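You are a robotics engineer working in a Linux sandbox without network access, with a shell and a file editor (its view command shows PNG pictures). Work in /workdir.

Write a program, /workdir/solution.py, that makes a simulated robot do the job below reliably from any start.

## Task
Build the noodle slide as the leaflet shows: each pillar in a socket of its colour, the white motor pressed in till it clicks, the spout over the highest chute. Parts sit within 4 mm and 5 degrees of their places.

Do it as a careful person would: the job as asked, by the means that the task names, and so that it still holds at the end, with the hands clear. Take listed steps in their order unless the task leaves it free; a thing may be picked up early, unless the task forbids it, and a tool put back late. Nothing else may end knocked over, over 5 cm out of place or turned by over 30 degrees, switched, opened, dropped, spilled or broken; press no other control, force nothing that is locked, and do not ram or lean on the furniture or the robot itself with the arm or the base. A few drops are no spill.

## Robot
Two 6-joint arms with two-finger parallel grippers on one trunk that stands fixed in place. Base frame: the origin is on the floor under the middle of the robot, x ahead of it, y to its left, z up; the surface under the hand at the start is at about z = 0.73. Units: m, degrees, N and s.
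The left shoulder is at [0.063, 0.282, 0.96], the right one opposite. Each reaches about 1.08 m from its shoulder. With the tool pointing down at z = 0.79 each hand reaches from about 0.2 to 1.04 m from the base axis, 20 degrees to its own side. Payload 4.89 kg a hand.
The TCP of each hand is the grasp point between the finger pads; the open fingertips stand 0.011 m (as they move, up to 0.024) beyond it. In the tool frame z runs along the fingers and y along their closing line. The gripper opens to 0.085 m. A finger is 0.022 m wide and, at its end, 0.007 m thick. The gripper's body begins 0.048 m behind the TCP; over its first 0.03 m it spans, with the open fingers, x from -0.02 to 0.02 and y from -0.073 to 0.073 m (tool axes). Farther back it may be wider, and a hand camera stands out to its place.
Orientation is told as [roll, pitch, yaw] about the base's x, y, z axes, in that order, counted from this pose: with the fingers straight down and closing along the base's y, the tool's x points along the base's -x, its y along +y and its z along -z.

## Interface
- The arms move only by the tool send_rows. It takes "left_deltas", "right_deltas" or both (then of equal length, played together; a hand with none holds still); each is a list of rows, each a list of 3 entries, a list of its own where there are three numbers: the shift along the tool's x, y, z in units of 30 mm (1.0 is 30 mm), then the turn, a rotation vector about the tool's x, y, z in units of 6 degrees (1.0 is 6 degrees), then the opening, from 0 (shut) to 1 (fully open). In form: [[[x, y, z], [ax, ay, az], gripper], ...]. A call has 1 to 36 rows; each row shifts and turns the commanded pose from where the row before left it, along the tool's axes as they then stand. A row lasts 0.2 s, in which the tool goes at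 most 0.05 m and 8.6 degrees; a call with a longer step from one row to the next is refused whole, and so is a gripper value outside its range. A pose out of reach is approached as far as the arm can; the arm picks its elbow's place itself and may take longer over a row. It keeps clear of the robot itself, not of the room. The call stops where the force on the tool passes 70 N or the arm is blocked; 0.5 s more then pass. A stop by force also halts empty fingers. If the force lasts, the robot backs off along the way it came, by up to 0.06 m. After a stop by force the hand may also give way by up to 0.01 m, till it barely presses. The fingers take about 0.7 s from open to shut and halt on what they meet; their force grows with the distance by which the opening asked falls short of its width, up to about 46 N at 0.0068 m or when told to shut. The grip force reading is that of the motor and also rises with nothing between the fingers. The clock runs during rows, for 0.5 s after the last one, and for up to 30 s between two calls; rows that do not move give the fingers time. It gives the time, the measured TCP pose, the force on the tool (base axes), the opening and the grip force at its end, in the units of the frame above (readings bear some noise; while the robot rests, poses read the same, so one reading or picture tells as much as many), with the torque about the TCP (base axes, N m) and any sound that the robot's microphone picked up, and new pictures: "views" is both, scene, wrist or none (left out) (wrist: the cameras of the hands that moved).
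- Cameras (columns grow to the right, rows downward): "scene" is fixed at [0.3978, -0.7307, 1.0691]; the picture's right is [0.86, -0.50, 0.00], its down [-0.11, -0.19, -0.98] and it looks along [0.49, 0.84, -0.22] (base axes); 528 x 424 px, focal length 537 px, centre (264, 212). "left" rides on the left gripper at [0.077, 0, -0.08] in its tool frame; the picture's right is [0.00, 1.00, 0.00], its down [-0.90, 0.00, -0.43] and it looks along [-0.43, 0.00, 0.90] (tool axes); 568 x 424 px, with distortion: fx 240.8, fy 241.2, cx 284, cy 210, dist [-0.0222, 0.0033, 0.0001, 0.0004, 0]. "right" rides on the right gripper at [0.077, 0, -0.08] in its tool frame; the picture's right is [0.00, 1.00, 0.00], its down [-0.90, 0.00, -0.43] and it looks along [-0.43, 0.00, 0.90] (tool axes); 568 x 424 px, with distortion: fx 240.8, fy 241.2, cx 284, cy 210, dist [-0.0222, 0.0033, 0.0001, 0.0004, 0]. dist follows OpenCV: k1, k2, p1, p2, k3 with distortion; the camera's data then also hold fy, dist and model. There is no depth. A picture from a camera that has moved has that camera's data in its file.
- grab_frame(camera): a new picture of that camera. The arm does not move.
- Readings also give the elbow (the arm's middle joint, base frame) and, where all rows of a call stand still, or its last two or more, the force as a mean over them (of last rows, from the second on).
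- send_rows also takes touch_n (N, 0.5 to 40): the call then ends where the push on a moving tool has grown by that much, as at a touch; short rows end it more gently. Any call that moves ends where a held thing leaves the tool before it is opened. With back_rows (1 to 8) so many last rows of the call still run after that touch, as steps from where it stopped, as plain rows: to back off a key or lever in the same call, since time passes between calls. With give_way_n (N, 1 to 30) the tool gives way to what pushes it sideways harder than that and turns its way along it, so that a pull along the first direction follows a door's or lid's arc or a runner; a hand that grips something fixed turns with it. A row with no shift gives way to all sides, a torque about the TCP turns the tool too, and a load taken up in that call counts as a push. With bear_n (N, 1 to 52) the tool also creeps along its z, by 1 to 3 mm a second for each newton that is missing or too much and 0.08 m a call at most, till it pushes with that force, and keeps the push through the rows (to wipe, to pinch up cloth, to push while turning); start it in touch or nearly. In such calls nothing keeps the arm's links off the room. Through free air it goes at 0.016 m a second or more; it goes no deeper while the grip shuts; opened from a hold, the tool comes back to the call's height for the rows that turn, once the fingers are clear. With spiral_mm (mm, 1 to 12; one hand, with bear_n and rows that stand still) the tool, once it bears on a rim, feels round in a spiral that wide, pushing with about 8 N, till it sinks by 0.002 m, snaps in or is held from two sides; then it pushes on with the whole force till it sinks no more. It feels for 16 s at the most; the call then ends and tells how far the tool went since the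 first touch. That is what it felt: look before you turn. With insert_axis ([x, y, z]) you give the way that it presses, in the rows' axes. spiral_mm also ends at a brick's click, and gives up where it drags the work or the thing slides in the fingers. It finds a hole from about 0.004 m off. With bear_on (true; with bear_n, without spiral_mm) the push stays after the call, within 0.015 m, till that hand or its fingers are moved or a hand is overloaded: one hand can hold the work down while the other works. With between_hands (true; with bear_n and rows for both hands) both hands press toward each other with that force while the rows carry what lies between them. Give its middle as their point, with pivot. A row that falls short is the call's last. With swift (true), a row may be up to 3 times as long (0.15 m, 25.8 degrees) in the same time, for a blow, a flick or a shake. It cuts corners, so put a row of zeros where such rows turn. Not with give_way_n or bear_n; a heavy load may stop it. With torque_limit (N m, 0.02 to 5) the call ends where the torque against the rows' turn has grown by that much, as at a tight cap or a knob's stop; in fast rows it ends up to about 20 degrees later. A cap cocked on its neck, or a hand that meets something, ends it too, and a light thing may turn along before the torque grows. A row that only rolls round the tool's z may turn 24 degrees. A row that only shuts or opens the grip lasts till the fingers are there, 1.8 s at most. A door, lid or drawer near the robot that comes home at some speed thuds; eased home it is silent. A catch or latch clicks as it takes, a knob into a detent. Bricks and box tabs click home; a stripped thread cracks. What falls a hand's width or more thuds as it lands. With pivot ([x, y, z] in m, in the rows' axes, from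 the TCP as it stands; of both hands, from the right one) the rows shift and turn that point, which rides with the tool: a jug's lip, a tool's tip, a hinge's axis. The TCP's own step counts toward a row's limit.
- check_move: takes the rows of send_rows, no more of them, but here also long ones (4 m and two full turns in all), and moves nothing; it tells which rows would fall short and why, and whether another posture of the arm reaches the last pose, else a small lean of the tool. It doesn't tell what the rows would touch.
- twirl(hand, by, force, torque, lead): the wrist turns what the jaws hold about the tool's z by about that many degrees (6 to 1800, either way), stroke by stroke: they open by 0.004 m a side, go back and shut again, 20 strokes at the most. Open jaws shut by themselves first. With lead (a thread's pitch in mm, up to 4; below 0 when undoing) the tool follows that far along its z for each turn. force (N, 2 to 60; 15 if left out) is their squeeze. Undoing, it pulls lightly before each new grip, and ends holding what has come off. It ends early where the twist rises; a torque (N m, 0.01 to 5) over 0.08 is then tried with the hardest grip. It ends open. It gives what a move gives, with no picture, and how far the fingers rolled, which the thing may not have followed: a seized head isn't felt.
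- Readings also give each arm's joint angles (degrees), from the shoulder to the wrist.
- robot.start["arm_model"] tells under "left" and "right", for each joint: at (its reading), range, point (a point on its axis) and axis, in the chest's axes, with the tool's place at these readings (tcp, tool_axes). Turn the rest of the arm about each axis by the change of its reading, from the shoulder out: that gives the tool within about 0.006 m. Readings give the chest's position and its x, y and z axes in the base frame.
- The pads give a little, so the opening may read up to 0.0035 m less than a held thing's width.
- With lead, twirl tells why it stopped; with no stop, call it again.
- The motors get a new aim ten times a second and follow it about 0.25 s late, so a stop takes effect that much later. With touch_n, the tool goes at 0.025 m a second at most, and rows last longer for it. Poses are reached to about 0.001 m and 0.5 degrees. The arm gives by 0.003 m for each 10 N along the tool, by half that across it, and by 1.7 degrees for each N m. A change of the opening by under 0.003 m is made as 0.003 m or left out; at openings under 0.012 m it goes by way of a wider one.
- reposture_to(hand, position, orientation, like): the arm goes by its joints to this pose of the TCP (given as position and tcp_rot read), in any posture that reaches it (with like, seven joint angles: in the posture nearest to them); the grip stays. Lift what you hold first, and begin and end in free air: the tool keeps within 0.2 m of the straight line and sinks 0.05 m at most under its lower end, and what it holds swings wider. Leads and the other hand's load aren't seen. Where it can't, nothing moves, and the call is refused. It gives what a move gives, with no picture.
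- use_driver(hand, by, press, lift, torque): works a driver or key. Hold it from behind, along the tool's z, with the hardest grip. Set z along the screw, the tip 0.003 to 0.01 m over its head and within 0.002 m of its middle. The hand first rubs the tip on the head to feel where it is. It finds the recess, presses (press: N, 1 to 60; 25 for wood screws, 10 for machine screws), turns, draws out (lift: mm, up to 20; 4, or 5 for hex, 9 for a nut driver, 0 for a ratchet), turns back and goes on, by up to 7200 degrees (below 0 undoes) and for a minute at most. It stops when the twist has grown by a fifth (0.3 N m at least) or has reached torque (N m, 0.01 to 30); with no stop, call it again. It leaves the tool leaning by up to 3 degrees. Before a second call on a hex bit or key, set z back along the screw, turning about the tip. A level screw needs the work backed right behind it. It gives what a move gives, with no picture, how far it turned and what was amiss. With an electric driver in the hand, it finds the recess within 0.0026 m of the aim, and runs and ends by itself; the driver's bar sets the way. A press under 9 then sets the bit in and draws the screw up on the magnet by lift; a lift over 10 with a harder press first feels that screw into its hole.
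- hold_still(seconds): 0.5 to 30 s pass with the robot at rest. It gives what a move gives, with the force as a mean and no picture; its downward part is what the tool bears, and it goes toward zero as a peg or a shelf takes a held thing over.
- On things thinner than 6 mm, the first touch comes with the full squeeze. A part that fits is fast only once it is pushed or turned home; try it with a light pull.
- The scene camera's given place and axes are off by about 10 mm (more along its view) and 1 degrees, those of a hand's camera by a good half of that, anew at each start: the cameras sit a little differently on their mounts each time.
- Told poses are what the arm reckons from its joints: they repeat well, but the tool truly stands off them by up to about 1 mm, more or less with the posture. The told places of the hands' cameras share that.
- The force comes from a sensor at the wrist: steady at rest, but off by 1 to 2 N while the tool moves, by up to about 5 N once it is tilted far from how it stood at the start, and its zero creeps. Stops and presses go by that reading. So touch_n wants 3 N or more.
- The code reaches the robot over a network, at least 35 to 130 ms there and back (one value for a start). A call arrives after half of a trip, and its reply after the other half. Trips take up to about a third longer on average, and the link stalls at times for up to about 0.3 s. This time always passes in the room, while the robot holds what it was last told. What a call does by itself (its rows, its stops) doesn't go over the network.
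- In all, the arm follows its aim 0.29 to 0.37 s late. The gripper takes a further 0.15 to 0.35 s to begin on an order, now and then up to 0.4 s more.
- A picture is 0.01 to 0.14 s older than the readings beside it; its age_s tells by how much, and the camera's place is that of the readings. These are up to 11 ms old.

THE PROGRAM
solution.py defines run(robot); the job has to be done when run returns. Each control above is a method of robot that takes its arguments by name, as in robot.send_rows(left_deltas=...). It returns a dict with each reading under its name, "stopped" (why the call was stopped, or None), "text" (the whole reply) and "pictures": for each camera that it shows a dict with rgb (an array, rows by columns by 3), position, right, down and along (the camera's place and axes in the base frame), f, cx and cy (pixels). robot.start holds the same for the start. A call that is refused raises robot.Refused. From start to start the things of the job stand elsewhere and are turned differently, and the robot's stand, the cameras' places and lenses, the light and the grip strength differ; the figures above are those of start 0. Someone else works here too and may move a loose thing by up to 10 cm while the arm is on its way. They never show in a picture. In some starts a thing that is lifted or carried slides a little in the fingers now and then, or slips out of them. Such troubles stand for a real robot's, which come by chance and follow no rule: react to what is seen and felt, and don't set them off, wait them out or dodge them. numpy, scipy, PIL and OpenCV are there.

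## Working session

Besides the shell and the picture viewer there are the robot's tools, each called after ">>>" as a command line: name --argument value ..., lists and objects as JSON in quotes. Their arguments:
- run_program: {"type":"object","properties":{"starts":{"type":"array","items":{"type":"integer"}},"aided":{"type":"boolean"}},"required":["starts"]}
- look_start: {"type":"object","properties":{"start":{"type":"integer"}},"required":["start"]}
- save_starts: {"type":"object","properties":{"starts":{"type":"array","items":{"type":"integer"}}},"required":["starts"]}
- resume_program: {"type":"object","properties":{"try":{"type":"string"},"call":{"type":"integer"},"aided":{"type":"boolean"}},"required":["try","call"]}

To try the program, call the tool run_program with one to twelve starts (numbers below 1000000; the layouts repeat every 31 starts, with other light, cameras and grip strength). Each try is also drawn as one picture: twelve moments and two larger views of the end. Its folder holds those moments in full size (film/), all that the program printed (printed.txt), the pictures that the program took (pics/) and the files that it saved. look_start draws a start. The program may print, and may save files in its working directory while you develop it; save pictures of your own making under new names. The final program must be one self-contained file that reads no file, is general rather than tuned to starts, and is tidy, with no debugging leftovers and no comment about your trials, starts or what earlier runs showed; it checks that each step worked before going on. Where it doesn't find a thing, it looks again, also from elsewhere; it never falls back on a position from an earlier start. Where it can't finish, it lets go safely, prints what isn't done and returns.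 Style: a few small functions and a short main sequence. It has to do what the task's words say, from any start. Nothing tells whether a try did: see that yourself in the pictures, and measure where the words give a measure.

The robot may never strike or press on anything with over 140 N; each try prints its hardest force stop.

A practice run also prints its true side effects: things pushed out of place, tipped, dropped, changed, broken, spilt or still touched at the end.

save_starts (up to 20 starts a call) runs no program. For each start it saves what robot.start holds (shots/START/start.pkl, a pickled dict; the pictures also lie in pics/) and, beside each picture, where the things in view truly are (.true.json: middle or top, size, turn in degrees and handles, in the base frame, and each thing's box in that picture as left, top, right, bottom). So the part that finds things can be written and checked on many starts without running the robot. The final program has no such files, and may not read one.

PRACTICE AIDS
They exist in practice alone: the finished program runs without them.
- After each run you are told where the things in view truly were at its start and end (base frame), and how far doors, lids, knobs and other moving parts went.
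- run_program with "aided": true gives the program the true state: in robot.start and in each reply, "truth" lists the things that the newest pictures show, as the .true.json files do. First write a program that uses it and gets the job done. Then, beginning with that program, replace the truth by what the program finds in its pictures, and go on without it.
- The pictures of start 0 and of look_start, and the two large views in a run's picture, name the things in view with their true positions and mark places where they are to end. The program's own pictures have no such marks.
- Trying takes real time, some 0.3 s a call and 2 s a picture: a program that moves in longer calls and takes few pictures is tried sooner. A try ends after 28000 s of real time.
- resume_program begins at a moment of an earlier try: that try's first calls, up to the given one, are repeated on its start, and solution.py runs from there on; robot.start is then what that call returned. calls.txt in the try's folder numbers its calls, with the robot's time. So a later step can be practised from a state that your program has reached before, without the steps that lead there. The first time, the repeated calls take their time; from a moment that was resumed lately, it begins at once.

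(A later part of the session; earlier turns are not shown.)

>>> run_program --starts '[33,43,61,20,21,22,24,25]' --aided true

```text
start 33: the program ran to its end; ended at 1042 s after 489 calls; force stops 0; side effects: none; picture: runs/019_start33/film.png
truly, at the start (base frame, m): noodle slide tub middle [0.768, 0.156, 0.748], turned -89.0 degrees; blue-banded pillar middle [0.9, -0.054, 0.83], turned -91.0 degrees; blue-banded pillar middle [0.896, -0.234, 0.83], turned -91.0 degrees; bamboo chute middle [0.63, 0.482, 0.768], turned -81.0 degrees; white-banded pillar middle [0.824, -0.052, 0.807], turned -91.0 degrees; white-banded pillar middle [0.897, -0.174, 0.807], turned -91.0 degrees; bamboo chute middle [0.699, 0.494, 0.768], turned -81.0 degrees; yellow-banded pillar middle [0.747, -0.11, 0.783], turned -91.0 degrees; yellow-banded pillar middle [0.744, -0.23, 0.783], turned -91.0 degrees; bamboo chute middle [0.768, 0.505, 0.768], turned -81.0 degrees; red-banded pillar middle [0.534, -0.054, 0.755], turned 41.0 degrees; red-banded pillar middle [0.857, -0.365, 0.755], turned -130.0 degrees; bamboo chute middle [0.837, 0.516, 0.768], turned -81.0 degrees; riser pipe middle [0.823, -0.112, 0.798], turned -91.0 degrees; riser pipe middle [0.82, -0.232, 0.798], turned -91.0 degrees; noodle basket middle [0.541, 0.528, 0.75], turned -17.0 degrees
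truly, at the end (base frame, m): noodle slide tub middle [0.768, 0.156, 0.748], turned -89.0 degrees; blue-banded pillar middle [0.854, 0.087, 0.837], turned -150.0 degrees; blue-banded pillar middle [0.853, 0.158, 0.837], turned -90.0 degrees; bamboo chute middle [0.853, 0.141, 0.95], turned -89.0 degrees; white-banded pillar middle [0.801, 0.041, 0.814], turned -76.0 degrees; white-banded pillar middle [0.731, 0.039, 0.814], turned 45.0 degrees; bamboo chute middle [0.784, 0.041, 0.903], turned -179.0 degrees; yellow-banded pillar middle [0.683, 0.164, 0.79], turned -14.0 degrees; yellow-banded pillar middle [0.684, 0.094, 0.79], turned -60.0 degrees; bamboo chute middle [0.684, 0.111, 0.856], turned 91.0 degrees; red-banded pillar middle [0.807, 0.212, 0.767], turned 69.0 degrees; red-banded pillar middle [0.737, 0.21, 0.767], turned -97.0 degrees; bamboo chute middle [0.753, 0.21, 0.809], turned 1.0 degrees; riser pipe middle [0.85, 0.276, 0.831], turned -105.0 degrees; riser pipe middle [0.85, 0.275, 0.931], turned -104.0 degrees; noodle basket middle [0.86, 0.213, 0.762], turned -15.0 degrees
#489 cpu 94 real 1750 MB 228

start 43: the program ran to its end; ended at 1901 s after 799 calls; force stops 0; side effects: slide dish is still touched; picture: runs/019_start43/film.png
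truly, at the start (base frame, m): noodle slide tub middle [0.833, 0.133, 0.748], turned -86.0 degrees; blue-banded pillar middle [0.924, -0.115, 0.83], turned -90.0 degrees; blue-banded pillar middle [0.924, -0.295, 0.83], turned -90.0 degrees; bamboo chute middle [0.758, 0.452, 0.768], turned -95.0 degrees; white-banded pillar middle [0.848, -0.115, 0.807], turned -90.0 degrees; white-banded pillar middle [0.924, -0.235, 0.807], turned -90.0 degrees; bamboo chute middle [0.827, 0.445, 0.768], turned -95.0 degrees; yellow-banded pillar middle [0.772, -0.175, 0.783], turned -90.0 degrees; yellow-banded pillar middle [0.772, -0.295, 0.783], turned -90.0 degrees; bamboo chute middle [0.897, 0.439, 0.768], turned -95.0 degrees; red-banded pillar middle [0.993, -0.242, 0.755], turned -117.0 degrees; red-banded pillar middle [0.626, -0.215, 0.755], turned 136.0 degrees; bamboo chute middle [0.967, 0.433, 0.768], turned -95.0 degrees; riser pipe middle [0.848, -0.175, 0.798], turned -90.0 degrees; riser pipe middle [0.848, -0.295, 0.798], turned -90.0 degrees; noodle basket middle [0.62, 0.196, 0.75], turned -131.0 degrees
truly, at the end (base frame, m): noodle slide tub middle [0.833, 0.133, 0.748], turned -86.0 degrees; blue-banded pillar middle [0.922, 0.069, 0.837], turned -131.0 degrees; blue-banded pillar middle [0.918, 0.139, 0.837], turned -64.0 degrees; bamboo chute middle [0.918, 0.123, 0.95], turned -85.0 degrees; white-banded pillar middle [0.871, 0.02, 0.814], turned -72.0 degrees; white-banded pillar middle [0.801, 0.015, 0.814], turned -116.0 degrees; bamboo chute middle [0.855, 0.019, 0.903], turned -176.0 degrees; yellow-banded pillar middle [0.748, 0.136, 0.79], turned 35.0 degrees; yellow-banded pillar middle [0.753, 0.067, 0.79], turned -88.0 degrees;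 bamboo chute middle [0.752, 0.083, 0.856], turned 94.0 degrees; red-banded pillar middle [0.869, 0.19, 0.767], turned 176.0 degrees; red-banded pillar middle [0.799, 0.185, 0.767], turned 169.0 degrees; bamboo chute middle [0.816, 0.186, 0.809], turned 4.0 degrees; riser pipe middle [0.909, 0.257, 0.831], turned -86.0 degrees; riser pipe middle [0.909, 0.257, 0.931], turned -81.0 degrees; noodle basket middle [0.922, 0.195, 0.762], turned -82.0 degrees
#799 enough
#799 cpu 426 real 3156 MB 227

start 61: the program ran to its end; ended at 661 s after 278 calls; force stops 0; side effects: none; picture: runs/019_start61/film.png
truly, at the start (base frame, m): noodle slide tub middle [0.853, -0.017, 0.748], turned -95.0 degrees; blue-banded pillar middle [0.924, -0.265, 0.83], turned -90.0 degrees; blue-banded pillar middle [0.924, -0.445, 0.83], turned -90.0 degrees; bamboo chute middle [0.748, 0.294, 0.768], turned -94.0 degrees; white-banded pillar middle [0.848, -0.265, 0.807], turned -90.0 degrees; white-banded pillar middle [0.924, -0.385, 0.807], turned -90.0 degrees; bamboo chute middle [0.818, 0.29, 0.768], turned -94.0 degrees; yellow-banded pillar middle [0.772, -0.325, 0.783], turned -90.0 degrees; yellow-banded pillar middle [0.772, -0.445, 0.783], turned -90.0 degrees; bamboo chute middle [0.888, 0.285, 0.768], turned -94.0 degrees; red-banded pillar middle [1.1, -0.163, 0.755], turned -122.0 degrees; red-banded pillar middle [1.048, -0.159, 0.755], turned -43.0 degrees; bamboo chute middle [0.958, 0.28, 0.768], turned -94.0 degrees; riser pipe middle [0.848, -0.325, 0.798], turned -90.0 degrees; riser pipe middle [0.848, -0.445, 0.798], turned -90.0 degrees; noodle basket middle [0.658, 0.294, 0.75], turned -27.0 degrees
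truly, at the end (base frame, m): noodle slide tub middle [0.853, -0.017, 0.748], turned -95.0 degrees; blue-banded pillar middle [0.648, 0.147, 0.825], turned -60.0 degrees; blue-banded pillar middle [0.647, -0.034, 0.825], turned -45.0 degrees; bamboo chute middle [0.748, 0.294, 0.768], turned -94.0 degrees; white-banded pillar middle [0.709, -0.251, 0.831], turned -106.0 degrees; white-banded pillar middle [0.648, 0.236, 0.802], turned -45.0 degrees; bamboo chute middle [0.818, 0.29, 0.768], turned -94.0 degrees; yellow-banded pillar middle [0.772, -0.325, 0.783], turned -90.0 degrees; yellow-banded pillar middle [0.772, -0.445, 0.783], turned -90.0 degrees; bamboo chute middle [0.888, 0.285, 0.768], turned -94.0 degrees; red-banded pillar middle [1.1, -0.163, 0.755], turned -122.0 degrees; red-banded pillar middle [0.828, 0.041, 0.767], turned -43.0 degrees; bamboo chute middle [0.958, 0.28, 0.768], turned -94.0 degrees; riser pipe middle [1.093, -0.319, 0.744], turned -90.0 degrees; noodle basket middle [0.95, 0.03, 0.762], turned -16.0 degrees; water spout middle [0.639, -0.182, 0.74], turned -90.0 degrees
#240 riser: it does not sit right
#277 riser: it has left the fingers
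#277 riser: no place to look from
#277 riser: no place to look from
#277 riser: no place to look from
#277 riser: no place to look from
#277 riser: no place to look from
#277 riser: no place to look from
#277 red pillar: the riser could not be placed
#278 enough
#278 cpu 96 real 1014 MB 227

start 20: the program ran to its end; ended at 1217 s after 509 calls; force stops 0; side effects: none; picture: runs/019_start20/film.png
truly, at the start (base frame, m): noodle slide tub middle [0.802, 0.022, 0.748], turned -84.0 degrees; blue-banded pillar middle [0.874, -0.215, 0.83], turned -90.0 degrees; blue-banded pillar middle [0.874, -0.395, 0.83], turned -90.0 degrees; bamboo chute middle [0.726, 0.325, 0.768], turned -90.0 degrees; white-banded pillar middle [0.798, -0.215, 0.807], turned -90.0 degrees; white-banded pillar middle [0.874, -0.335, 0.807], turned -90.0 degrees; bamboo chute middle [0.796, 0.324, 0.768], turned -90.0 degrees; yellow-banded pillar middle [0.722, -0.275, 0.783], turned -90.0 degrees; yellow-banded pillar middle [0.722, -0.395, 0.783], turned -90.0 degrees; bamboo chute middle [0.866, 0.324, 0.768], turned -90.0 degrees; red-banded pillar middle [0.993, -0.307, 0.755], turned 149.0 degrees; red-banded pillar middle [0.59, -0.123, 0.755], turned -76.0 degrees; bamboo chute middle [0.936, 0.323, 0.768], turned -90.0 degrees; riser pipe middle [0.798, -0.275, 0.798], turned -90.0 degrees; riser pipe middle [0.798, -0.395, 0.798], turned -90.0 degrees; noodle basket middle [0.619, 0.287, 0.75], turned 86.0 degrees
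truly, at the end (base frame, m): noodle slide tub middle [0.802, 0.022, 0.748], turned -84.0 degrees; blue-banded pillar middle [0.887, 0.031, 0.837], turned -70.0 degrees; blue-banded pillar middle [0.894, -0.039, 0.838], turned -144.0 degrees; bamboo chute middle [0.889, 0.014, 0.95], turned -84.0 degrees; white-banded pillar middle [0.844, -0.09, 0.814], turned -100.0 degrees; white-banded pillar middle [0.774, -0.097, 0.814], turned -42.0 degrees; bamboo chute middle [0.827, -0.091, 0.903], turned -174.0 degrees; yellow-banded pillar middle [0.724, -0.047, 0.79], turned -54.0 degrees; yellow-banded pillar middle [0.717, 0.023, 0.79], turned 20.0 degrees; bamboo chute middle [0.723, -0.03, 0.856], turned 96.0 degrees; red-banded pillar middle [0.767, 0.074, 0.767], turned 109.0 degrees; red-banded pillar middle [0.837, 0.081, 0.767], turned -55.0 degrees; bamboo chute middle [0.784, 0.075, 0.809], turned 6.0 degrees; riser pipe middle [0.874, 0.148, 0.931], turned -99.0 degrees; riser pipe middle [0.874, 0.148, 0.831], turned -86.0 degrees; noodle basket middle [0.889, 0.087, 0.762], turned 112.0 degrees
#444 spout: it does not sit right
#507 Stopped, as the spout could not be placed. Not built in: spout, black pillar, dish.
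#509 cpu 271 real 1958 MB 285

start 21: the program ran to its end; ended at 1267 s after 529 calls; force stops 0; side effects: none; picture: runs/019_start21/film.png
truly, at the start (base frame, m): noodle slide tub middle [0.704, 0.018, 0.748], turned 80.0 degrees; blue-banded pillar middle [0.824, -0.215, 0.83], turned -90.0 degrees; blue-banded pillar middle [0.824, -0.395, 0.83], turned -90.0 degrees; bamboo chute middle [0.66, 0.316, 0.768], turned -91.0 degrees; white-banded pillar middle [0.748, -0.215, 0.807], turned -90.0 degrees; white-banded pillar middle [0.824, -0.335, 0.807], turned -90.0 degrees; bamboo chute middle [0.73, 0.315, 0.768], turned -91.0 degrees; yellow-banded pillar middle [0.672, -0.275, 0.783], turned -90.0 degrees; yellow-banded pillar middle [0.672, -0.395, 0.783], turned -90.0 degrees; bamboo chute middle [0.8, 0.314, 0.768], turned -91.0 degrees; red-banded pillar middle [0.904, -0.377, 0.755], turned 45.0 degrees; red-banded pillar middle [0.849, -0.467, 0.755], turned 84.0 degrees; bamboo chute middle [0.87, 0.312, 0.768], turned -91.0 degrees; riser pipe middle [0.748, -0.275, 0.798], turned -90.0 degrees; riser pipe middle [0.748, -0.395, 0.798], turned -90.0 degrees; noodle basket middle [0.567, 0.287, 0.75], turned 21.0 degrees
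truly, at the end (base frame, m): noodle slide tub middle [0.704, 0.018, 0.748], turned 80.0 degrees; blue-banded pillar middle [0.62, 0.034, 0.837], turned -95.0 degrees; blue-banded pillar middle [0.632, 0.102, 0.838], turned 4.0 degrees; bamboo chute middle [0.623, 0.05, 0.95], turned 80.0 degrees; white-banded pillar middle [0.763, 0.124, 0.814], turned -155.0 degrees; bamboo chute middle [0.711, 0.134, 0.903], turned -10.0 degrees; yellow-banded pillar middle [0.798, 0.062, 0.79], turned -63.0 degrees; yellow-banded pillar middle [0.786, -0.007, 0.79], turned 20.0 degrees; bamboo chute middle [0.796, 0.046, 0.856], turned -100.0 degrees; red-banded pillar middle [0.724, -0.041, 0.767], turned 125.0 degrees; red-banded pillar middle [0.655, -0.029, 0.767], turned 101.0 degrees; bamboo chute middle [0.708, -0.039, 0.809], turned 170.0 degrees; riser pipe middle [0.599, -0.083, 0.931], turned -70.0 degrees; riser pipe middle [0.599, -0.083, 0.831], turned -40.0 degrees; noodle basket middle [0.603, -0.019, 0.762], turned -3.0 degrees; water spout middle [0.605, -0.056, 0.999], turned 79.0 degrees
#421 spout: it does not go in
#448 spout: it does not go in
#478 spout: it does not go in
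#529 cpu 118 real 2086 MB 226

start 22: the program ran to its end; ended at 1230 s after 539 calls; force stops 0; side effects: none; picture: runs/019_start22/film.png
truly, at the start (base frame, m): noodle slide tub middle [0.701, 0.143, 0.748], turned -91.0 degrees; blue-banded pillar middle [0.729, -0.08, 0.83], turned -88.0 degrees; blue-banded pillar middle [0.734, -0.26, 0.83], turned -88.0 degrees; bamboo chute middle [0.59, 0.43, 0.768], turned -83.0 degrees; white-banded pillar middle [0.653, -0.082, 0.807], turned -88.0 degrees; white-banded pillar middle [0.732, -0.2, 0.807], turned -88.0 degrees; bamboo chute middle [0.659, 0.439, 0.768], turned -83.0 degrees; yellow-banded pillar middle [0.578, -0.144, 0.783], turned -88.0 degrees; yellow-banded pillar middle [0.582, -0.264, 0.783], turned -88.0 degrees; bamboo chute middle [0.728, 0.448, 0.768], turned -83.0 degrees; red-banded pillar middle [0.918, -0.132, 0.755], turned -106.0 degrees; red-banded pillar middle [0.58, -0.204, 0.76], turned -88.0 degrees; bamboo chute middle [0.798, 0.457, 0.768], turned -83.0 degrees; riser pipe middle [0.654, -0.142, 0.798], turned -88.0 degrees; riser pipe middle [0.658, -0.262, 0.798], turned -88.0 degrees; noodle basket middle [0.506, 0.441, 0.75], turned 13.0 degrees
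truly, at the end (base frame, m): noodle slide tub middle [0.701, 0.143, 0.748], turned -91.0 degrees; blue-banded pillar middle [0.786, 0.141, 0.837], turned -74.0 degrees; blue-banded pillar middle [0.785, 0.071, 0.837], turned -135.0 degrees; bamboo chute middle [0.787, 0.124, 0.95], turned -91.0 degrees; white-banded pillar middle [0.729, 0.028, 0.814], turned -60.0 degrees; white-banded pillar middle [0.659, 0.029, 0.814], turned -45.0 degrees; bamboo chute middle [0.713, 0.027, 0.903], turned 179.0 degrees; yellow-banded pillar middle [0.615, 0.084, 0.79], turned -59.0 degrees; yellow-banded pillar middle [0.616, 0.154, 0.79], turned 0.0 degrees; bamboo chute middle [0.615, 0.101, 0.856], turned 89.0 degrees; red-banded pillar middle [0.673, 0.198, 0.767], turned -136.0 degrees; red-banded pillar middle [0.743, 0.197, 0.767], turned -44.0 degrees; bamboo chute middle [0.69, 0.198, 0.809], turned -1.0 degrees; riser pipe middle [0.789, 0.259, 0.931], turned 16.0 degrees; riser pipe middle [0.789, 0.259, 0.831], turned -81.0 degrees; noodle basket middle [0.796, 0.195, 0.762], turned 26.0 degrees
#421 spout: it has left the fingers
#539 cpu 176 real 1953 MB 290

start 24: the program ran to its end; ended at 1095 s after 496 calls; force stops 0; side effects: none; picture: runs/019_start24/film.png
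truly, at the start (base frame, m): noodle slide tub middle [0.639, 0.014, 0.748], turned -89.0 degrees; blue-banded pillar middle [0.774, -0.215, 0.83], turned -90.0 degrees; blue-banded pillar middle [0.774, -0.395, 0.83], turned -90.0 degrees; bamboo chute middle [0.586, 0.372, 0.768], turned -97.0 degrees; white-banded pillar middle [0.698, -0.215, 0.807], turned -90.0 degrees; white-banded pillar middle [0.774, -0.335, 0.807], turned -90.0 degrees; bamboo chute middle [0.656, 0.363, 0.768], turned -97.0 degrees; yellow-banded pillar middle [0.622, -0.275, 0.783], turned -90.0 degrees; yellow-banded pillar middle [0.622, -0.395, 0.783], turned -90.0 degrees; bamboo chute middle [0.725, 0.355, 0.768], turned -97.0 degrees; red-banded pillar middle [0.6, -0.175, 0.755], turned 103.0 degrees; red-banded pillar middle [0.48, -0.232, 0.755], turned 2.0 degrees; bamboo chute middle [0.795, 0.346, 0.768], turned -97.0 degrees; riser pipe middle [0.698, -0.275, 0.798], turned -90.0 degrees; riser pipe middle [0.698, -0.395, 0.798], turned -90.0 degrees; noodle basket middle [0.496, 0.276, 0.75], turned 116.0 degrees
truly, at the end (base frame, m): noodle slide tub middle [0.639, 0.014, 0.748], turned -89.0 degrees; blue-banded pillar middle [0.724, 0.015, 0.837], turned -104.0 degrees; blue-banded pillar middle [0.725, -0.055, 0.837], turned 15.0 degrees; bamboo chute middle [0.724, -0.001, 0.95], turned -90.0 degrees; white-banded pillar middle [0.671, -0.101, 0.814], turned -119.0 degrees; white-banded pillar middle [0.601, -0.102, 0.814], turned -45.0 degrees; bamboo chute middle [0.654, -0.102, 0.903], turned -179.0 degrees; yellow-banded pillar middle [0.555, -0.048, 0.79], turned -59.0 degrees; yellow-banded pillar middle [0.554, 0.022, 0.79], turned 16.0 degrees;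 bamboo chute middle [0.554, -0.031, 0.856], turned 91.0 degrees; red-banded pillar middle [0.608, 0.069, 0.767], turned -172.0 degrees; red-banded pillar middle [0.679, 0.069, 0.767], turned 34.0 degrees; bamboo chute middle [0.625, 0.068, 0.809], turned 1.0 degrees; riser pipe middle [0.723, 0.133, 0.831], turned -90.0 degrees; riser pipe middle [0.723, 0.133, 0.931], turned 0.0 degrees; noodle basket middle [0.732, 0.07, 0.762], turned 102.0 degrees
#496 cpu 110 real 1836 MB 262

start 25: the program ran to its end; ended at 1033 s after 491 calls; force stops 0; side effects: none; picture: runs/019_start25/film.png
truly, at the start (base frame, m): noodle slide tub middle [0.675, 0.02, 0.748], turned 103.0 degrees; blue-banded pillar middle [0.824, -0.215, 0.83], turned -90.0 degrees; blue-banded pillar middle [0.824, -0.395, 0.83], turned -90.0 degrees; bamboo chute middle [0.658, 0.373, 0.768], turned -102.0 degrees; white-banded pillar middle [0.748, -0.215, 0.807], turned -90.0 degrees; white-banded pillar middle [0.824, -0.335, 0.807], turned -90.0 degrees; bamboo chute middle [0.726, 0.358, 0.768], turned -102.0 degrees; yellow-banded pillar middle [0.672, -0.275, 0.783], turned -90.0 degrees; yellow-banded pillar middle [0.672, -0.395, 0.783], turned -90.0 degrees; bamboo chute middle [0.795, 0.344, 0.768], turned -102.0 degrees; red-banded pillar middle [0.648, -0.486, 0.755], turned 24.0 degrees; red-banded pillar middle [0.586, -0.503, 0.755], turned -142.0 degrees; bamboo chute middle [0.863, 0.33, 0.768], turned -102.0 degrees; riser pipe middle [0.748, -0.275, 0.798], turned -90.0 degrees; riser pipe middle [0.748, -0.395, 0.798], turned -90.0 degrees; noodle basket middle [0.555, 0.298, 0.75], turned -36.0 degrees
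truly, at the end (base frame, m): noodle slide tub middle [0.675, 0.021, 0.748], turned 103.0 degrees; blue-banded pillar middle [0.592, 0.001, 0.837], turned -78.0 degrees; blue-banded pillar middle [0.576, 0.069, 0.837], turned 28.0 degrees; bamboo chute middle [0.588, 0.017, 0.95], turned 104.0 degrees; white-banded pillar middle [0.619, 0.126, 0.814], turned -76.0 degrees; white-banded pillar middle [0.687, 0.142, 0.814], turned -121.0 degrees; bamboo chute middle [0.635, 0.129, 0.903], turned 14.0 degrees; yellow-banded pillar middle [0.743, 0.099, 0.79], turned -47.0 degrees; yellow-banded pillar middle [0.76, 0.031, 0.79], turned -151.0 degrees; bamboo chute middle [0.747, 0.082, 0.856], turned -76.0 degrees; red-banded pillar middle [0.717, -0.026, 0.767], turned 50.0 degrees; red-banded pillar middle [0.649, -0.042, 0.767], turned -98.0 degrees; bamboo chute middle [0.7, -0.029, 0.809], turned -167.0 degrees; riser pipe middle [0.62, -0.114, 0.931], turned -46.0 degrees; riser pipe middle [0.62, -0.114, 0.831], turned -17.0 degrees; noodle basket middle [0.597, -0.055, 0.762], turned -37.0 degrees
#491 cpu 98 real 1660 MB 229
```

```bash
cd /workdir; for k in 43 61 20; do echo "=== $k"; tail -c 6000 runs/019_start$k/log.txt | cut -c1-700; echo; done
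```

```text
=== 43
7 tub:74/0.3 ted#254:61/0.9/0d miss0.9/0.3 
#254 560s white pillar r7/7 [ 924.  -236.   806.6]  ght#257:62/0.9/0d f6:0.9 ght#260:61/0.2/0d f30:0.3 hold#264:56/0.7/0.0d w23.4 
    put hold#266:45/1.2/-0.4d tub:63/1.7 f14:5.4 tub:68/0.3 ted#274:49/1.3/0d miss1.3/0.4 
#274 606s white pillar r15/15 [ 847.9 -115.9  807. ]  ght#276:62/0.9/0d f6:0.6 ght#279:59/0.5/0d f30:1.0 hold#284:51/0.3/-0.0d w24.1 
    put hold#286:52/0.1/-0.0d tub:55/0.5 f14:5.5 tub:62/0.5 ted#295:60/1.1/0d miss1.1/0.4 
#295 642s chute l15/15 [827.4 445.1 768.5]  ght#298:59/0.2/0d f6:0.6 ght#302:59/0.1/0d f30:0.2 hold#307:54/0.6/0.0d w41.6 
    put hold#309:46/0.0/-0.0d tub:68/0.9 f14:5.4 tub:68/0.3 ted#317:56/0.9/0d miss0.9/0.3 
#317 687s blue pillar l38/38 [ 924.  -115.8  830.6]  ght#320:64/0.3/0d f6:0.5 ght#322:61/0.2/0d f30:0.7 hold#325:64/0.7/-0.3d w23.4 
    put hold#327:64/0.2/-0.1d tub:59/0.3 f14:5.3 tub:60/0.4 ted#335:61/1.0/0d miss1.0/0.4 
#335 726s blue pillar l22/22 [ 772.5 -235.6  830.5]  ght#337:63/1.3/0d f6:1.2 ght#341:60/0.7/0d f30:0.8 hold#346:62/0.2/-0.1d w23.4 
    put hold#348:49/0.1/0.0d tub:64/0.4 f14:5.6 tub:63/0.2 ted#357:59/0.8/0d miss0.8/0.3 
#357 769s chute l30/30 [757.7 451.4 768.3]  ght#360:55/0.6/0d f6:1.5 ght#364:54/0.2/0d f30:1.0 hold#369:43/0.7/-0.3d w41.6 
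    put hold#371:37/0.1/-0.1d tub:49/0.5 f14:6.0 tub:51/0.3 ted#380:46/0.7/0d miss0.7/0.3 
#380 812s riser l30/30 [ 847.8 -175.7  797.9]  ght#383:59/1.0/0d f6:0.7 ght#387:56/0.3/0d f30:0.2 hold#392:56/1.2/0.8d w27.6 
    put hold#394:37/0.0/0.0d tub:63/0.2 mot:66/0.1 f14:5.3 tub:60/0.1 mot:70/0.5 ted#402:45/0.2/0d miss0.2/0.1 
#402 861s riser l65/65 [ 847.6 -295.8  797.4]  ght#404:52/3.2/0d f6:0.7 ght#408:55/1.2/0d f30:0.9 SLID#413:59/19.6/1.1d w25.9 
    put hold#415:40/0.4/-0.3d f14:5.5 ris:58/0.5 ted#423:41/0.9/0d miss0.9/0.3 
#423 905s black pillar r15/15 [ 924.4 -175.8  854.5] STATION ght#426:50/1.0/0d f6:0.3 ght#430:52/1.4/0d f30:0.7 hold#434:50/1.7/0.1d w24.1 
    put hold#436:50/0.3/0.1d pil:78/0.0 f14:2.7 pil:78/0.3 ted#443:55/2.0/0d miss2.0/0.4 
#443 947s spout r40/40 [1047.9 -151.7  740.4] STATION ght#446:53/0.6/0d f6:0.3 ght#449:55/0.4/0d f30:0.5 hold#454:54/0.3/0.5d w27.6 
    put SLID#457:48/1.5/-2.8d hold#460:49/0.4/-0.7d f5:3.6 ted#466:46/1.4/1d miss1.4/0.6 
#466 1023s spout l40/50 [ 719.5 -251.4  769.3] STATION ght#469:59/1.1/0d f6:1.2 ght#473:53/0.2/0d f30:0.9 hold#477:43/0.5/0.4d w27.6 
    put hold#479:44/0.4/-0.1d f5:4.7 ted#485:60/0.7/0d miss0.7/0.5 
#485 1084s spout l40/50 [ 719.5 -251.4  769.3] STATION ght#487:59/0.6/1d f6:0.7 ght#490:54/0.2/1d f30:1.1 hold#495:44/0.6/0.3d w27.6 
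    put hold#497:42/0.1/-0.0d f5:5.1 ted#503:58/0.3/0d miss0.3/0.4 
#503 1134s spout l40/50 [ 719.5 -251.4  769.3] STATION ght#505:60/0.4/0d f6:0.4 ght#509:54/0.2/1d f30:0.5 hold#514:45/0.9/0.4d w27.6 
    put hold#516:42/0.4/-0.1d f5:5.0 ted#522:59/0.5/0d miss0.5/0.4 
#522 1184s spout l40/50 [ 719.5 -251.4  769.3] STATION ght#524:58/0.8/0d f6:0.5 ght#528:53/0.4/1d f30:0.4 hold#532:41/0.5/0.6d w27.6 
    put hold#534:42/0.6/-0.2d f5:4.9 ted#540:59/0.6/0d miss0.6/0.3 
#540 1232s spout l40/50 [ 719.5 -251.4  769.3] STATION ght#542:60/1.0/0d f6:0.5 ght#545:54/0.4/0d f30:0.7 hold#550:44/0.4/0.3d w27.6 
    put hold#552:42/0.3/-0.0d f5:4.8 ted#557:59/0.6/0d miss0.6/0.5 
#557 1279s spout l40/50 [ 719.5 -251.4  769.3] STATION ght#559:59/0.6/0d f6:0.8 ght#563:53/0.2/1d f30:0.6 hold#567:44/0.5/0.2d w27.6 
    put hold#569:44/0.2/0.1d f5:4.7 ted#575:58/0.5/0d miss0.5/0.4 
#575 1329s spout l40/50 [ 719.5 -251.4  769.3] STATION ght#577:59/0.5/0d f6:0.6 ght#581:55/0.6/0d f30:0.4 hold#586:45/0.7/0.1d w27.6 
    put hold#588:44/0.1/0.2d f5:4.8 ted#594:60/0.9/0d miss0.9/0.4 
#594 1380s spout l40/50 [ 719.5 -251.4  769.3] STATION ght#596:58/1.4/0d f6:1.1 ght#600:55/0.5/1d f30:0.4 hold#605:44/0.7/0.2d w27.6 
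    put hold#607:44/0.3/-0.1d f5:4.9 ted#612:59/0.4/0d miss0.4/0.4 
#612 1429s spout l40/50 [ 719.5 -251.4  769.3] STATION ght#614:60/0.6/0d f6:0.1 ght#618:54/0.2/0d f30:0.7 hold#622:43/1.0/0.3d w27.6 
    put hold#624:44/0.1/0.1d f5:4.6 ted#630:58/0.6/1d miss0.6/0.8 
#630 1477s spout l40/50 [ 719.5 -251.4  769.3] STATION ght#632:58/0.8/1d f6:1.2 ght#636:53/0.4/1d f30:1.3 SLID#641:44/0.8/-2.3d w27.6 
    put hold#643:44/0.1/-0.8d f5:4.8 ted#648:57/1.3/0d miss1.3/0.5 
#648 1526s spout l40/50 [ 719.5 -251.4  769.3] STATION ght#650:59/1.8/0d f6:0.4 ght#653:53/0.3/0d f30:0.8 hold#658:44/0.5/0.4d w27.6 
    put hold#660:42/0.2/0.1d f5:5.0 ted#666:59/0.6/0d miss0.6/0.4 
#666 1574s spout l40/50 [ 719.5 -251.4  769.3] STATION ght#668:59/0.5/0d f6:0.4 ght#671:54/0.4/1d f30:0.5 hold#676:44/0.8/0.1d w27.6 
    put hold#678:43/0.1/0.1d f5:4.7 ted#684:59/0.6/1d miss0.6/0.6 
#684 1622s spout l40/50 [ 719.5 -251.4  769.3] STATION ght#686:58/1.0/0d f6:0.4 ght#690:55/0.3/1d f30:0.6 hold#695:44/0.4/0.4d w27.6 
    put hold#697:42/0.2/-0.0d f5:5.2 ted#703:59/0.2/0d miss0.2/0.4 
#703 1674s spout l40/50 [ 719.5 -251.4  769.3] STATION ght#705:58/0.5/0d f6:0.5 ght#709:53/0.2/0d f30:1.5 hold#714:43/0.9/0.5d w27.6 
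    put hold#716:43/0.1/-0.2d f5:4.6 ted#722:60/0.7/0d miss0.7/0.4 
#722 1726s spout l40/50 [ 719.5 -251.4  769.3] STATION ght#724:59/1.0/0d f6:0.9 ght#728:54/0.5/1d f30:0.4 hold#733:43/0.8/0.6d w27.6 
    put hold#735:43/0.5/-0.4d ris:56/1.5 f14:4.3 ris:63/1.3 ted#744:49/0.5/0d miss0.5/0.4 
#744 1786s spout l15/15 [934.8 257.3 999.5]  ght#746:36/0.7/0d f6:0.7 ght#748:37/0.2/0d f30:0.5 hold#753:35/0.9/0.2d w27.6 
    put hold#755:35/0.2/-0.1d tub:58/0.3 ris:69/1.3 f14:4.7 tub:56/0.2 ris:59/1.5 ted#763:44/1.0/1d miss1.0/1.1 
#763 1823s black pillar r22/22 [ 924.2 -295.9  855. ]  ght#767:47/2.5/0d f6:0.3 ght#770:47/2.5/0d f30:0.9 hold#775:46/1.5/0.6d w23.4 
    put hold#777:43/0.4/-0.1d tub:55/0.7 f14:4.4 tub:56/0.7 ted#785:44/2.0/0d miss2.0/0.4 
#785 1871s dish r11/30 [ 687.1 -363.5  745.4]  ght#788:73/0.8/1d f6:0.4 ght#792:69/0.3/0d f30:0.3 hold#796:64/0.9/-0.1d w54.9 
    put hold#798:62/0.2/0.0d tub:60/0.5 bla:53/2.0 
  *** enough

  *** cpu 426 real 3156 MB 227

=== 61
tub73 lea54 bla40 blu53 blu46 whi47 whi47 yel50 yel42 dis55 red51 red45 chu55 chu59 chu54 chu52 ris44 ris30 mot53 bas48 spo43 pil68 chu37 
#42 108s basket l30/30 [657.5 293.8 750.5]  ght#46:52/0.9/0d f6:0.3 ght#49:51/0.3/0d f30:0.1 hold#54:52/0.3/0.1d w57.0 
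    put hold#56:48/0.3/0.1d tub:72/0.4 f5:5.9 tub:74/0.3 ted#62:44/0.4/0d miss0.4/0.1 
#62 168s motor l22/22 [740.  445.4 755.2]  ght#65:54/0.8/0d f6:0.7 ght#69:51/0.5/0d f30:0.3 hold#72:46/1.2/-0.2d w45.8 
    put hold#74:48/0.1/-0.0d tub:68/0.2 f14:6.1 tub:69/0.6 ted#83:57/1.7/0d miss1.7/0.1 f10:8.9 bear30 [-0.4  0.2 -0.8] F [-6.   2.9 29.8] <#88 heard: snap > bear42 [-0.2 -0.6 -0.6] F [-8.3  3.3 42.5] 
#93 229s red pillar r30/30 [1048.1 -158.8  756. ]  ght#97:58/0.3/0d f6:0.9 ght#101:60/0.6/0d f30:0.9 SLID#106:54/9.1/3.2d 
  TRUTH#106 red [1051. -158.  798.] tilt1 off [ 4.5  0.5 -1.3] w22.4 
    put hold#108:58/0.0/0.0d 
  TRUTH#108 red [824.  40. 815.] tilt2 off [ 4.9  1.7 -1.1] tub:71/0.3 f14:23.3 
  !#111 stopped in row 10 (right hand): it sank and bears again, or is held from two sides; the commanded pose is now the measured one F [-1.2 -0.9  2.1] w 22.0 bear12 [  5.    2.1 -20.5] F [-1.2 -0.9  2.1] 
  TRUTH#114 red [828.  41. 767.] tilt0 off [ 6.   2.4 -1.6] tub:72/0.1 ted#114:58/0.5/0d miss0.5/0.2 
#114 281s black pillar r8/7 [ 924.7 -325.4  854.5] STATION ght#116:58/0.6/0d f6:0.8 ght#120:58/0.8/0d f30:0.6 hold#124:58/2.2/0.7d w24.1 
    put hold#126:50/0.6/0.1d f5:1.8 ted#132:48/3.0/0d miss3.0/0.4 
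#132 323s blue pillar r7/7 [ 923.9 -265.5  830.9] STATION ght#134:66/0.3/0d f6:0.5 ght#137:64/0.3/0d f30:0.2 hold#140:59/0.3/0.1d w24.1 
    put hold#142:52/0.2/-0.1d f5:5.4 ted#148:59/1.1/0d miss1.1/0.4 
#148 362s blue pillar r7/7 [ 924.2 -444.6  830.8] STATION ght#150:64/0.3/0d f6:0.6 ght#152:62/0.8/0d f30:0.8 hold#155:57/0.3/0.1d w23.4 
    put hold#157:49/0.2/-0.1d f5:5.8 ted#162:63/0.9/0d miss0.9/0.3 
#162 400s white pillar r0/0 [ 848.  -264.6  807.4] STATION ght#164:65/0.7/0d f6:0.5 ght#168:62/0.2/0d f30:0.2 hold#172:54/0.2/-0.0d w23.4 
    put hold#174:51/0.2/-0.0d f5:5.7 ted#180:65/2.0/0d miss2.0/0.3 
#180 439s white pillar r7/7 [ 924.5 -385.   807.4] STATION ght#182:66/0.4/0d f6:1.4 ght#186:61/0.3/0d f30:0.6 hold#191:57/0.2/0.0d w24.1 
    put hold#193:49/0.2/-0.0d f5:5.5 ted#198:57/1.1/0d miss1.1/0.4 
#198 480s riser r0/0 [ 848.3 -325.3  798.3] STATION ght#201:70/0.1/0d f6:0.8 ght#205:65/0.0/0d f30:0.2 hold#210:59/1.4/-0.7d w28.0 
    put hold#212:60/0.4/-0.1d pil:61/0.2 f14:6.4 pil:60/0.3 ted#218:70/1.1/1d miss1.1/0.6 
#218 524s riser r65/25 [ 847.8 -445.3  797.8] STATION ght#220:64/0.4/0d f6:1.5 ght#224:64/0.3/0d f30:0.1 hold#228:59/1.5/0.5d w28.0 
    put hold#230:51/0.5/0.2d f5:7.0 
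  TRUTH#235 riser [1090. -321.  744.] tilt90 off [-1.   8.4  2. ] ted#235:4/1.8/1d miss1.8/0.9 ted#238:6/3.0/2d miss3.0/2.2 ted#240:24/4.9/3d miss4.9/2.9 
  *** riser: it does not sit right

#266 632s riser r24/25 [1090.  -320.5  744.1] STATION ght#270:60/0.5/0d f6:0.4 ght#273:56/0.1/0d 
  !#276 stopped in row 11 (right hand): the held thing left the tool; the commanded pose is now the measured one F [-1.6  0.2 -0.2] w 0.0 f30:0.6 
  *** riser: it has left the fingers

  *** riser: no place to look from

  *** riser: no place to look from

  *** riser: no place to look from

  *** riser: no place to look from

  *** riser: no place to look from

  *** riser: no place to look from

  *** red pillar: the riser could not be placed

#277 657s red pillar r46/45 [1100.7 -163.   755.6] STATION 
  *** enough

  *** cpu 96 real 1014 MB 227

=== 20
tub74 lea53 bla41 blu51 blu48 whi52 whi47 yel50 yel43 dis66 red51 red49 chu61 chu54 chu59 chu58 ris52 ris50 mot55 bas56 spo18 pil70 chu40 
#58 153s basket l0/0 [618.4 288.1 749.9]  ght#61:52/0.8/0d f6:0.5 ght#65:50/0.9/0d f30:0.8 hold#70:58/0.4/0.2d w57.3 
    put hold#72:52/0.7/-0.0d tub:69/0.2 f5:5.6 tub:74/0.2 ted#77:59/0.3/0d miss0.3/0.2 
#77 218s motor l0/0 [638.6 414.4 755.8]  ght#80:62/0.3/0d f6:0.9 ght#84:60/0.2/0d f30:0.5 hold#89:57/1.2/-0.2d w45.2 
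    put hold#91:48/0.2/-0.2d tub:74/0.2 f14:6.1 tub:73/0.3 ted#99:59/1.6/0d miss1.6/0.1 f10:5.1 bear30 [ 0.9 -0.5 -0.6] F [-3.1  1.1 30. ] <#104 heard: snap > bear42 [-0.9  0.3 -0.6] F [-7.6  2.9 42.9] 
#109 278s red pillar r15/15 [ 992.6 -306.4  755.4]  ght#113:59/0.6/0d f6:0.9 ght#116:60/0.1/0d f30:0.6 hold#121:61/0.5/-0.5d w24.0 
    put hold#123:58/0.6/0.0d tub:77/1.0 f14:4.7 tub:75/0.2 ted#132:51/0.5/0d miss0.5/0.4 
#132 328s red pillar l0/0 [ 589.5 -122.3  755.4]  ght#136:56/0.7/0d f6:0.8 ght#139:56/0.2/0d f30:0.7 hold#144:50/0.5/-0.8d w24.0 
    put hold#146:55/0.1/0.0d tub:75/1.2 f14:5.4 tub:76/0.1 ted#154:54/1.5/0d miss1.5/0.4 
#154 375s chute l0/0 [936.3 324.1 769. ]  ght#157:66/0.5/0d f6:1.1 ght#161:63/0.1/0d f30:0.4 hold#166:57/0.3/0.0d w41.5 
    put hold#168:41/0.0/-0.0d tub:75/0.1 f14:6.0 tub:73/0.1 ted#177:59/0.8/0d miss0.8/0.4 
#177 416s yellow pillar r15/15 [ 722.  -394.5  783.6]  ght#180:60/0.7/0d f6:0.8 ght#184:58/0.8/0d f30:0.2 hold#189:48/0.5/-0.2d w23.5 
    put hold#191:50/0.2/-0.0d tub:76/1.0 f14:5.8 tub:75/0.3 ted#200:58/0.7/0d miss0.7/0.2 
#200 462s yellow pillar r0/0 [ 721.3 -274.6  783.8]  ght#202:61/0.7/0d f6:0.9 ght#206:59/0.5/0d f30:0.4 hold#211:52/0.9/-0.7d w24.0 
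    put hold#213:54/0.4/-0.2d tub:73/0.5 f14:6.0 tub:72/0.5 ted#221:57/0.3/0d miss0.3/0.1 
#221 501s chute l1/0 [866.2 324.6 769.1]  ght#224:68/0.7/0d f6:0.5 ght#227:64/0.3/0d f30:0.3 hold#230:53/0.3/-0.0d w41.5 
    put hold#232:46/0.0/-0.0d tub:69/0.3 f14:5.9 tub:69/0.1 ted#241:57/1.3/0d miss1.3/0.1 
#241 545s white pillar r7/7 [ 873.3 -334.5  807.1]  ght#244:56/0.5/0d f6:0.6 ght#248:56/0.3/0d f30:0.9 hold#253:58/0.4/-0.2d w24.0 
    put hold#255:53/0.4/-0.7d tub:64/0.5 f14:6.2 tub:70/0.4 ted#264:45/1.7/1d miss1.7/0.5 
#264 594s white pillar r0/0 [ 797.1 -214.8  807.1]  ght#266:63/0.6/0d f6:1.0 ght#269:64/0.4/0d f30:0.9 hold#274:59/0.3/-0.2d w23.5 
    put hold#276:59/0.6/0.1d tub:69/0.4 f14:5.2 tub:68/0.4 ted#284:59/0.9/0d miss0.9/0.2 
#284 629s chute l15/15 [796.6 325.  768.6]  ght#287:61/1.2/0d f6:0.6 ght#291:63/0.2/0d f30:1.1 hold#296:56/0.6/0.1d w41.5 
    put hold#298:50/0.0/-0.0d tub:61/1.0 f14:5.9 tub:63/0.1 ted#308:62/1.0/0d miss1.0/0.2 
#308 675s blue pillar r38/38 [ 873.5 -394.9  830.7]  ght#311:59/0.4/0d f6:1.2 ght#315:54/0.7/0d f30:0.7 hold#319:64/0.5/-0.2d w24.0 
    put hold#321:64/0.2/-0.1d tub:61/1.3 f14:5.7 tub:62/0.1 ted#331:66/1.2/0d miss1.2/0.2 
#331 724s blue pillar r22/22 [ 873.3 -214.6  830.7]  ght#333:67/0.2/0d f6:1.2 ght#337:65/0.7/0d f30:0.9 hold#342:61/0.2/0.0d w23.5 
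    put hold#344:58/0.2/-0.0d tub:62/0.5 f14:6.3 tub:57/0.3 ted#352:62/0.6/0d miss0.6/0.3 
#352 764s chute l30/30 [726.5 325.3 768.3]  ght#355:56/0.3/0d f6:0.4 ght#358:53/0.1/0d f30:0.7 hold#361:47/0.2/0.0d w41.5 
    put hold#363:46/0.1/-0.0d tub:40/1.5 blu:24/0.2 f14:5.3 tub:47/1.3 blu:42/1.3 ted#372:55/1.6/0d miss1.6/0.3 
#372 805s riser r38/38 [ 797.8 -394.3  798. ]  ght#376:62/1.5/0d f6:0.7 ght#380:60/0.6/0d f30:0.3 hold#384:57/0.6/0.2d w27.5 
    put hold#386:41/0.6/-1.3d tub:57/1.1 mot:61/0.4 f14:6.1 tub:62/0.3 mot:70/0.7 ted#396:45/1.9/1d miss1.9/1.0 
#396 856s riser l30/30 [ 797.4 -274.2  798.1]  ght#400:65/1.1/0d f6:0.8 ght#404:63/0.2/0d f30:1.6 hold#409:57/0.7/0.4d w28.0 
    put hold#411:57/0.1/0.1d tub:52/0.4 ris:67/0.8 f14:5.6 tub:53/0.1 ris:58/0.6 ted#419:60/0.8/0d miss0.8/0.3 
#419 910s spout r40/50 [ 543.4 -338.7  740.2]  ght#422:35/0.6/0d f6:0.6 ght#426:34/0.3/0d f30:0.4 hold#431:29/0.1/0.8d w27.5 
    put hold#433:29/0.1/0.6d bla:46/0.9 f14:8.0 bla:56/0.4 ted#439:14/4.2/1d miss4.2/1.1 bla:57/0.4 ted#442:24/4.2/2d miss4.2/1.7 bla:61/0.1 ted#444:25/4.3/2d miss4.3/1.6 
  *** spout: it does not sit right

  *** Stopped, as the spout could not be placed. Not built in: spout, black pillar, dish.

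  *** cpu 271 real 1958 MB 285
```

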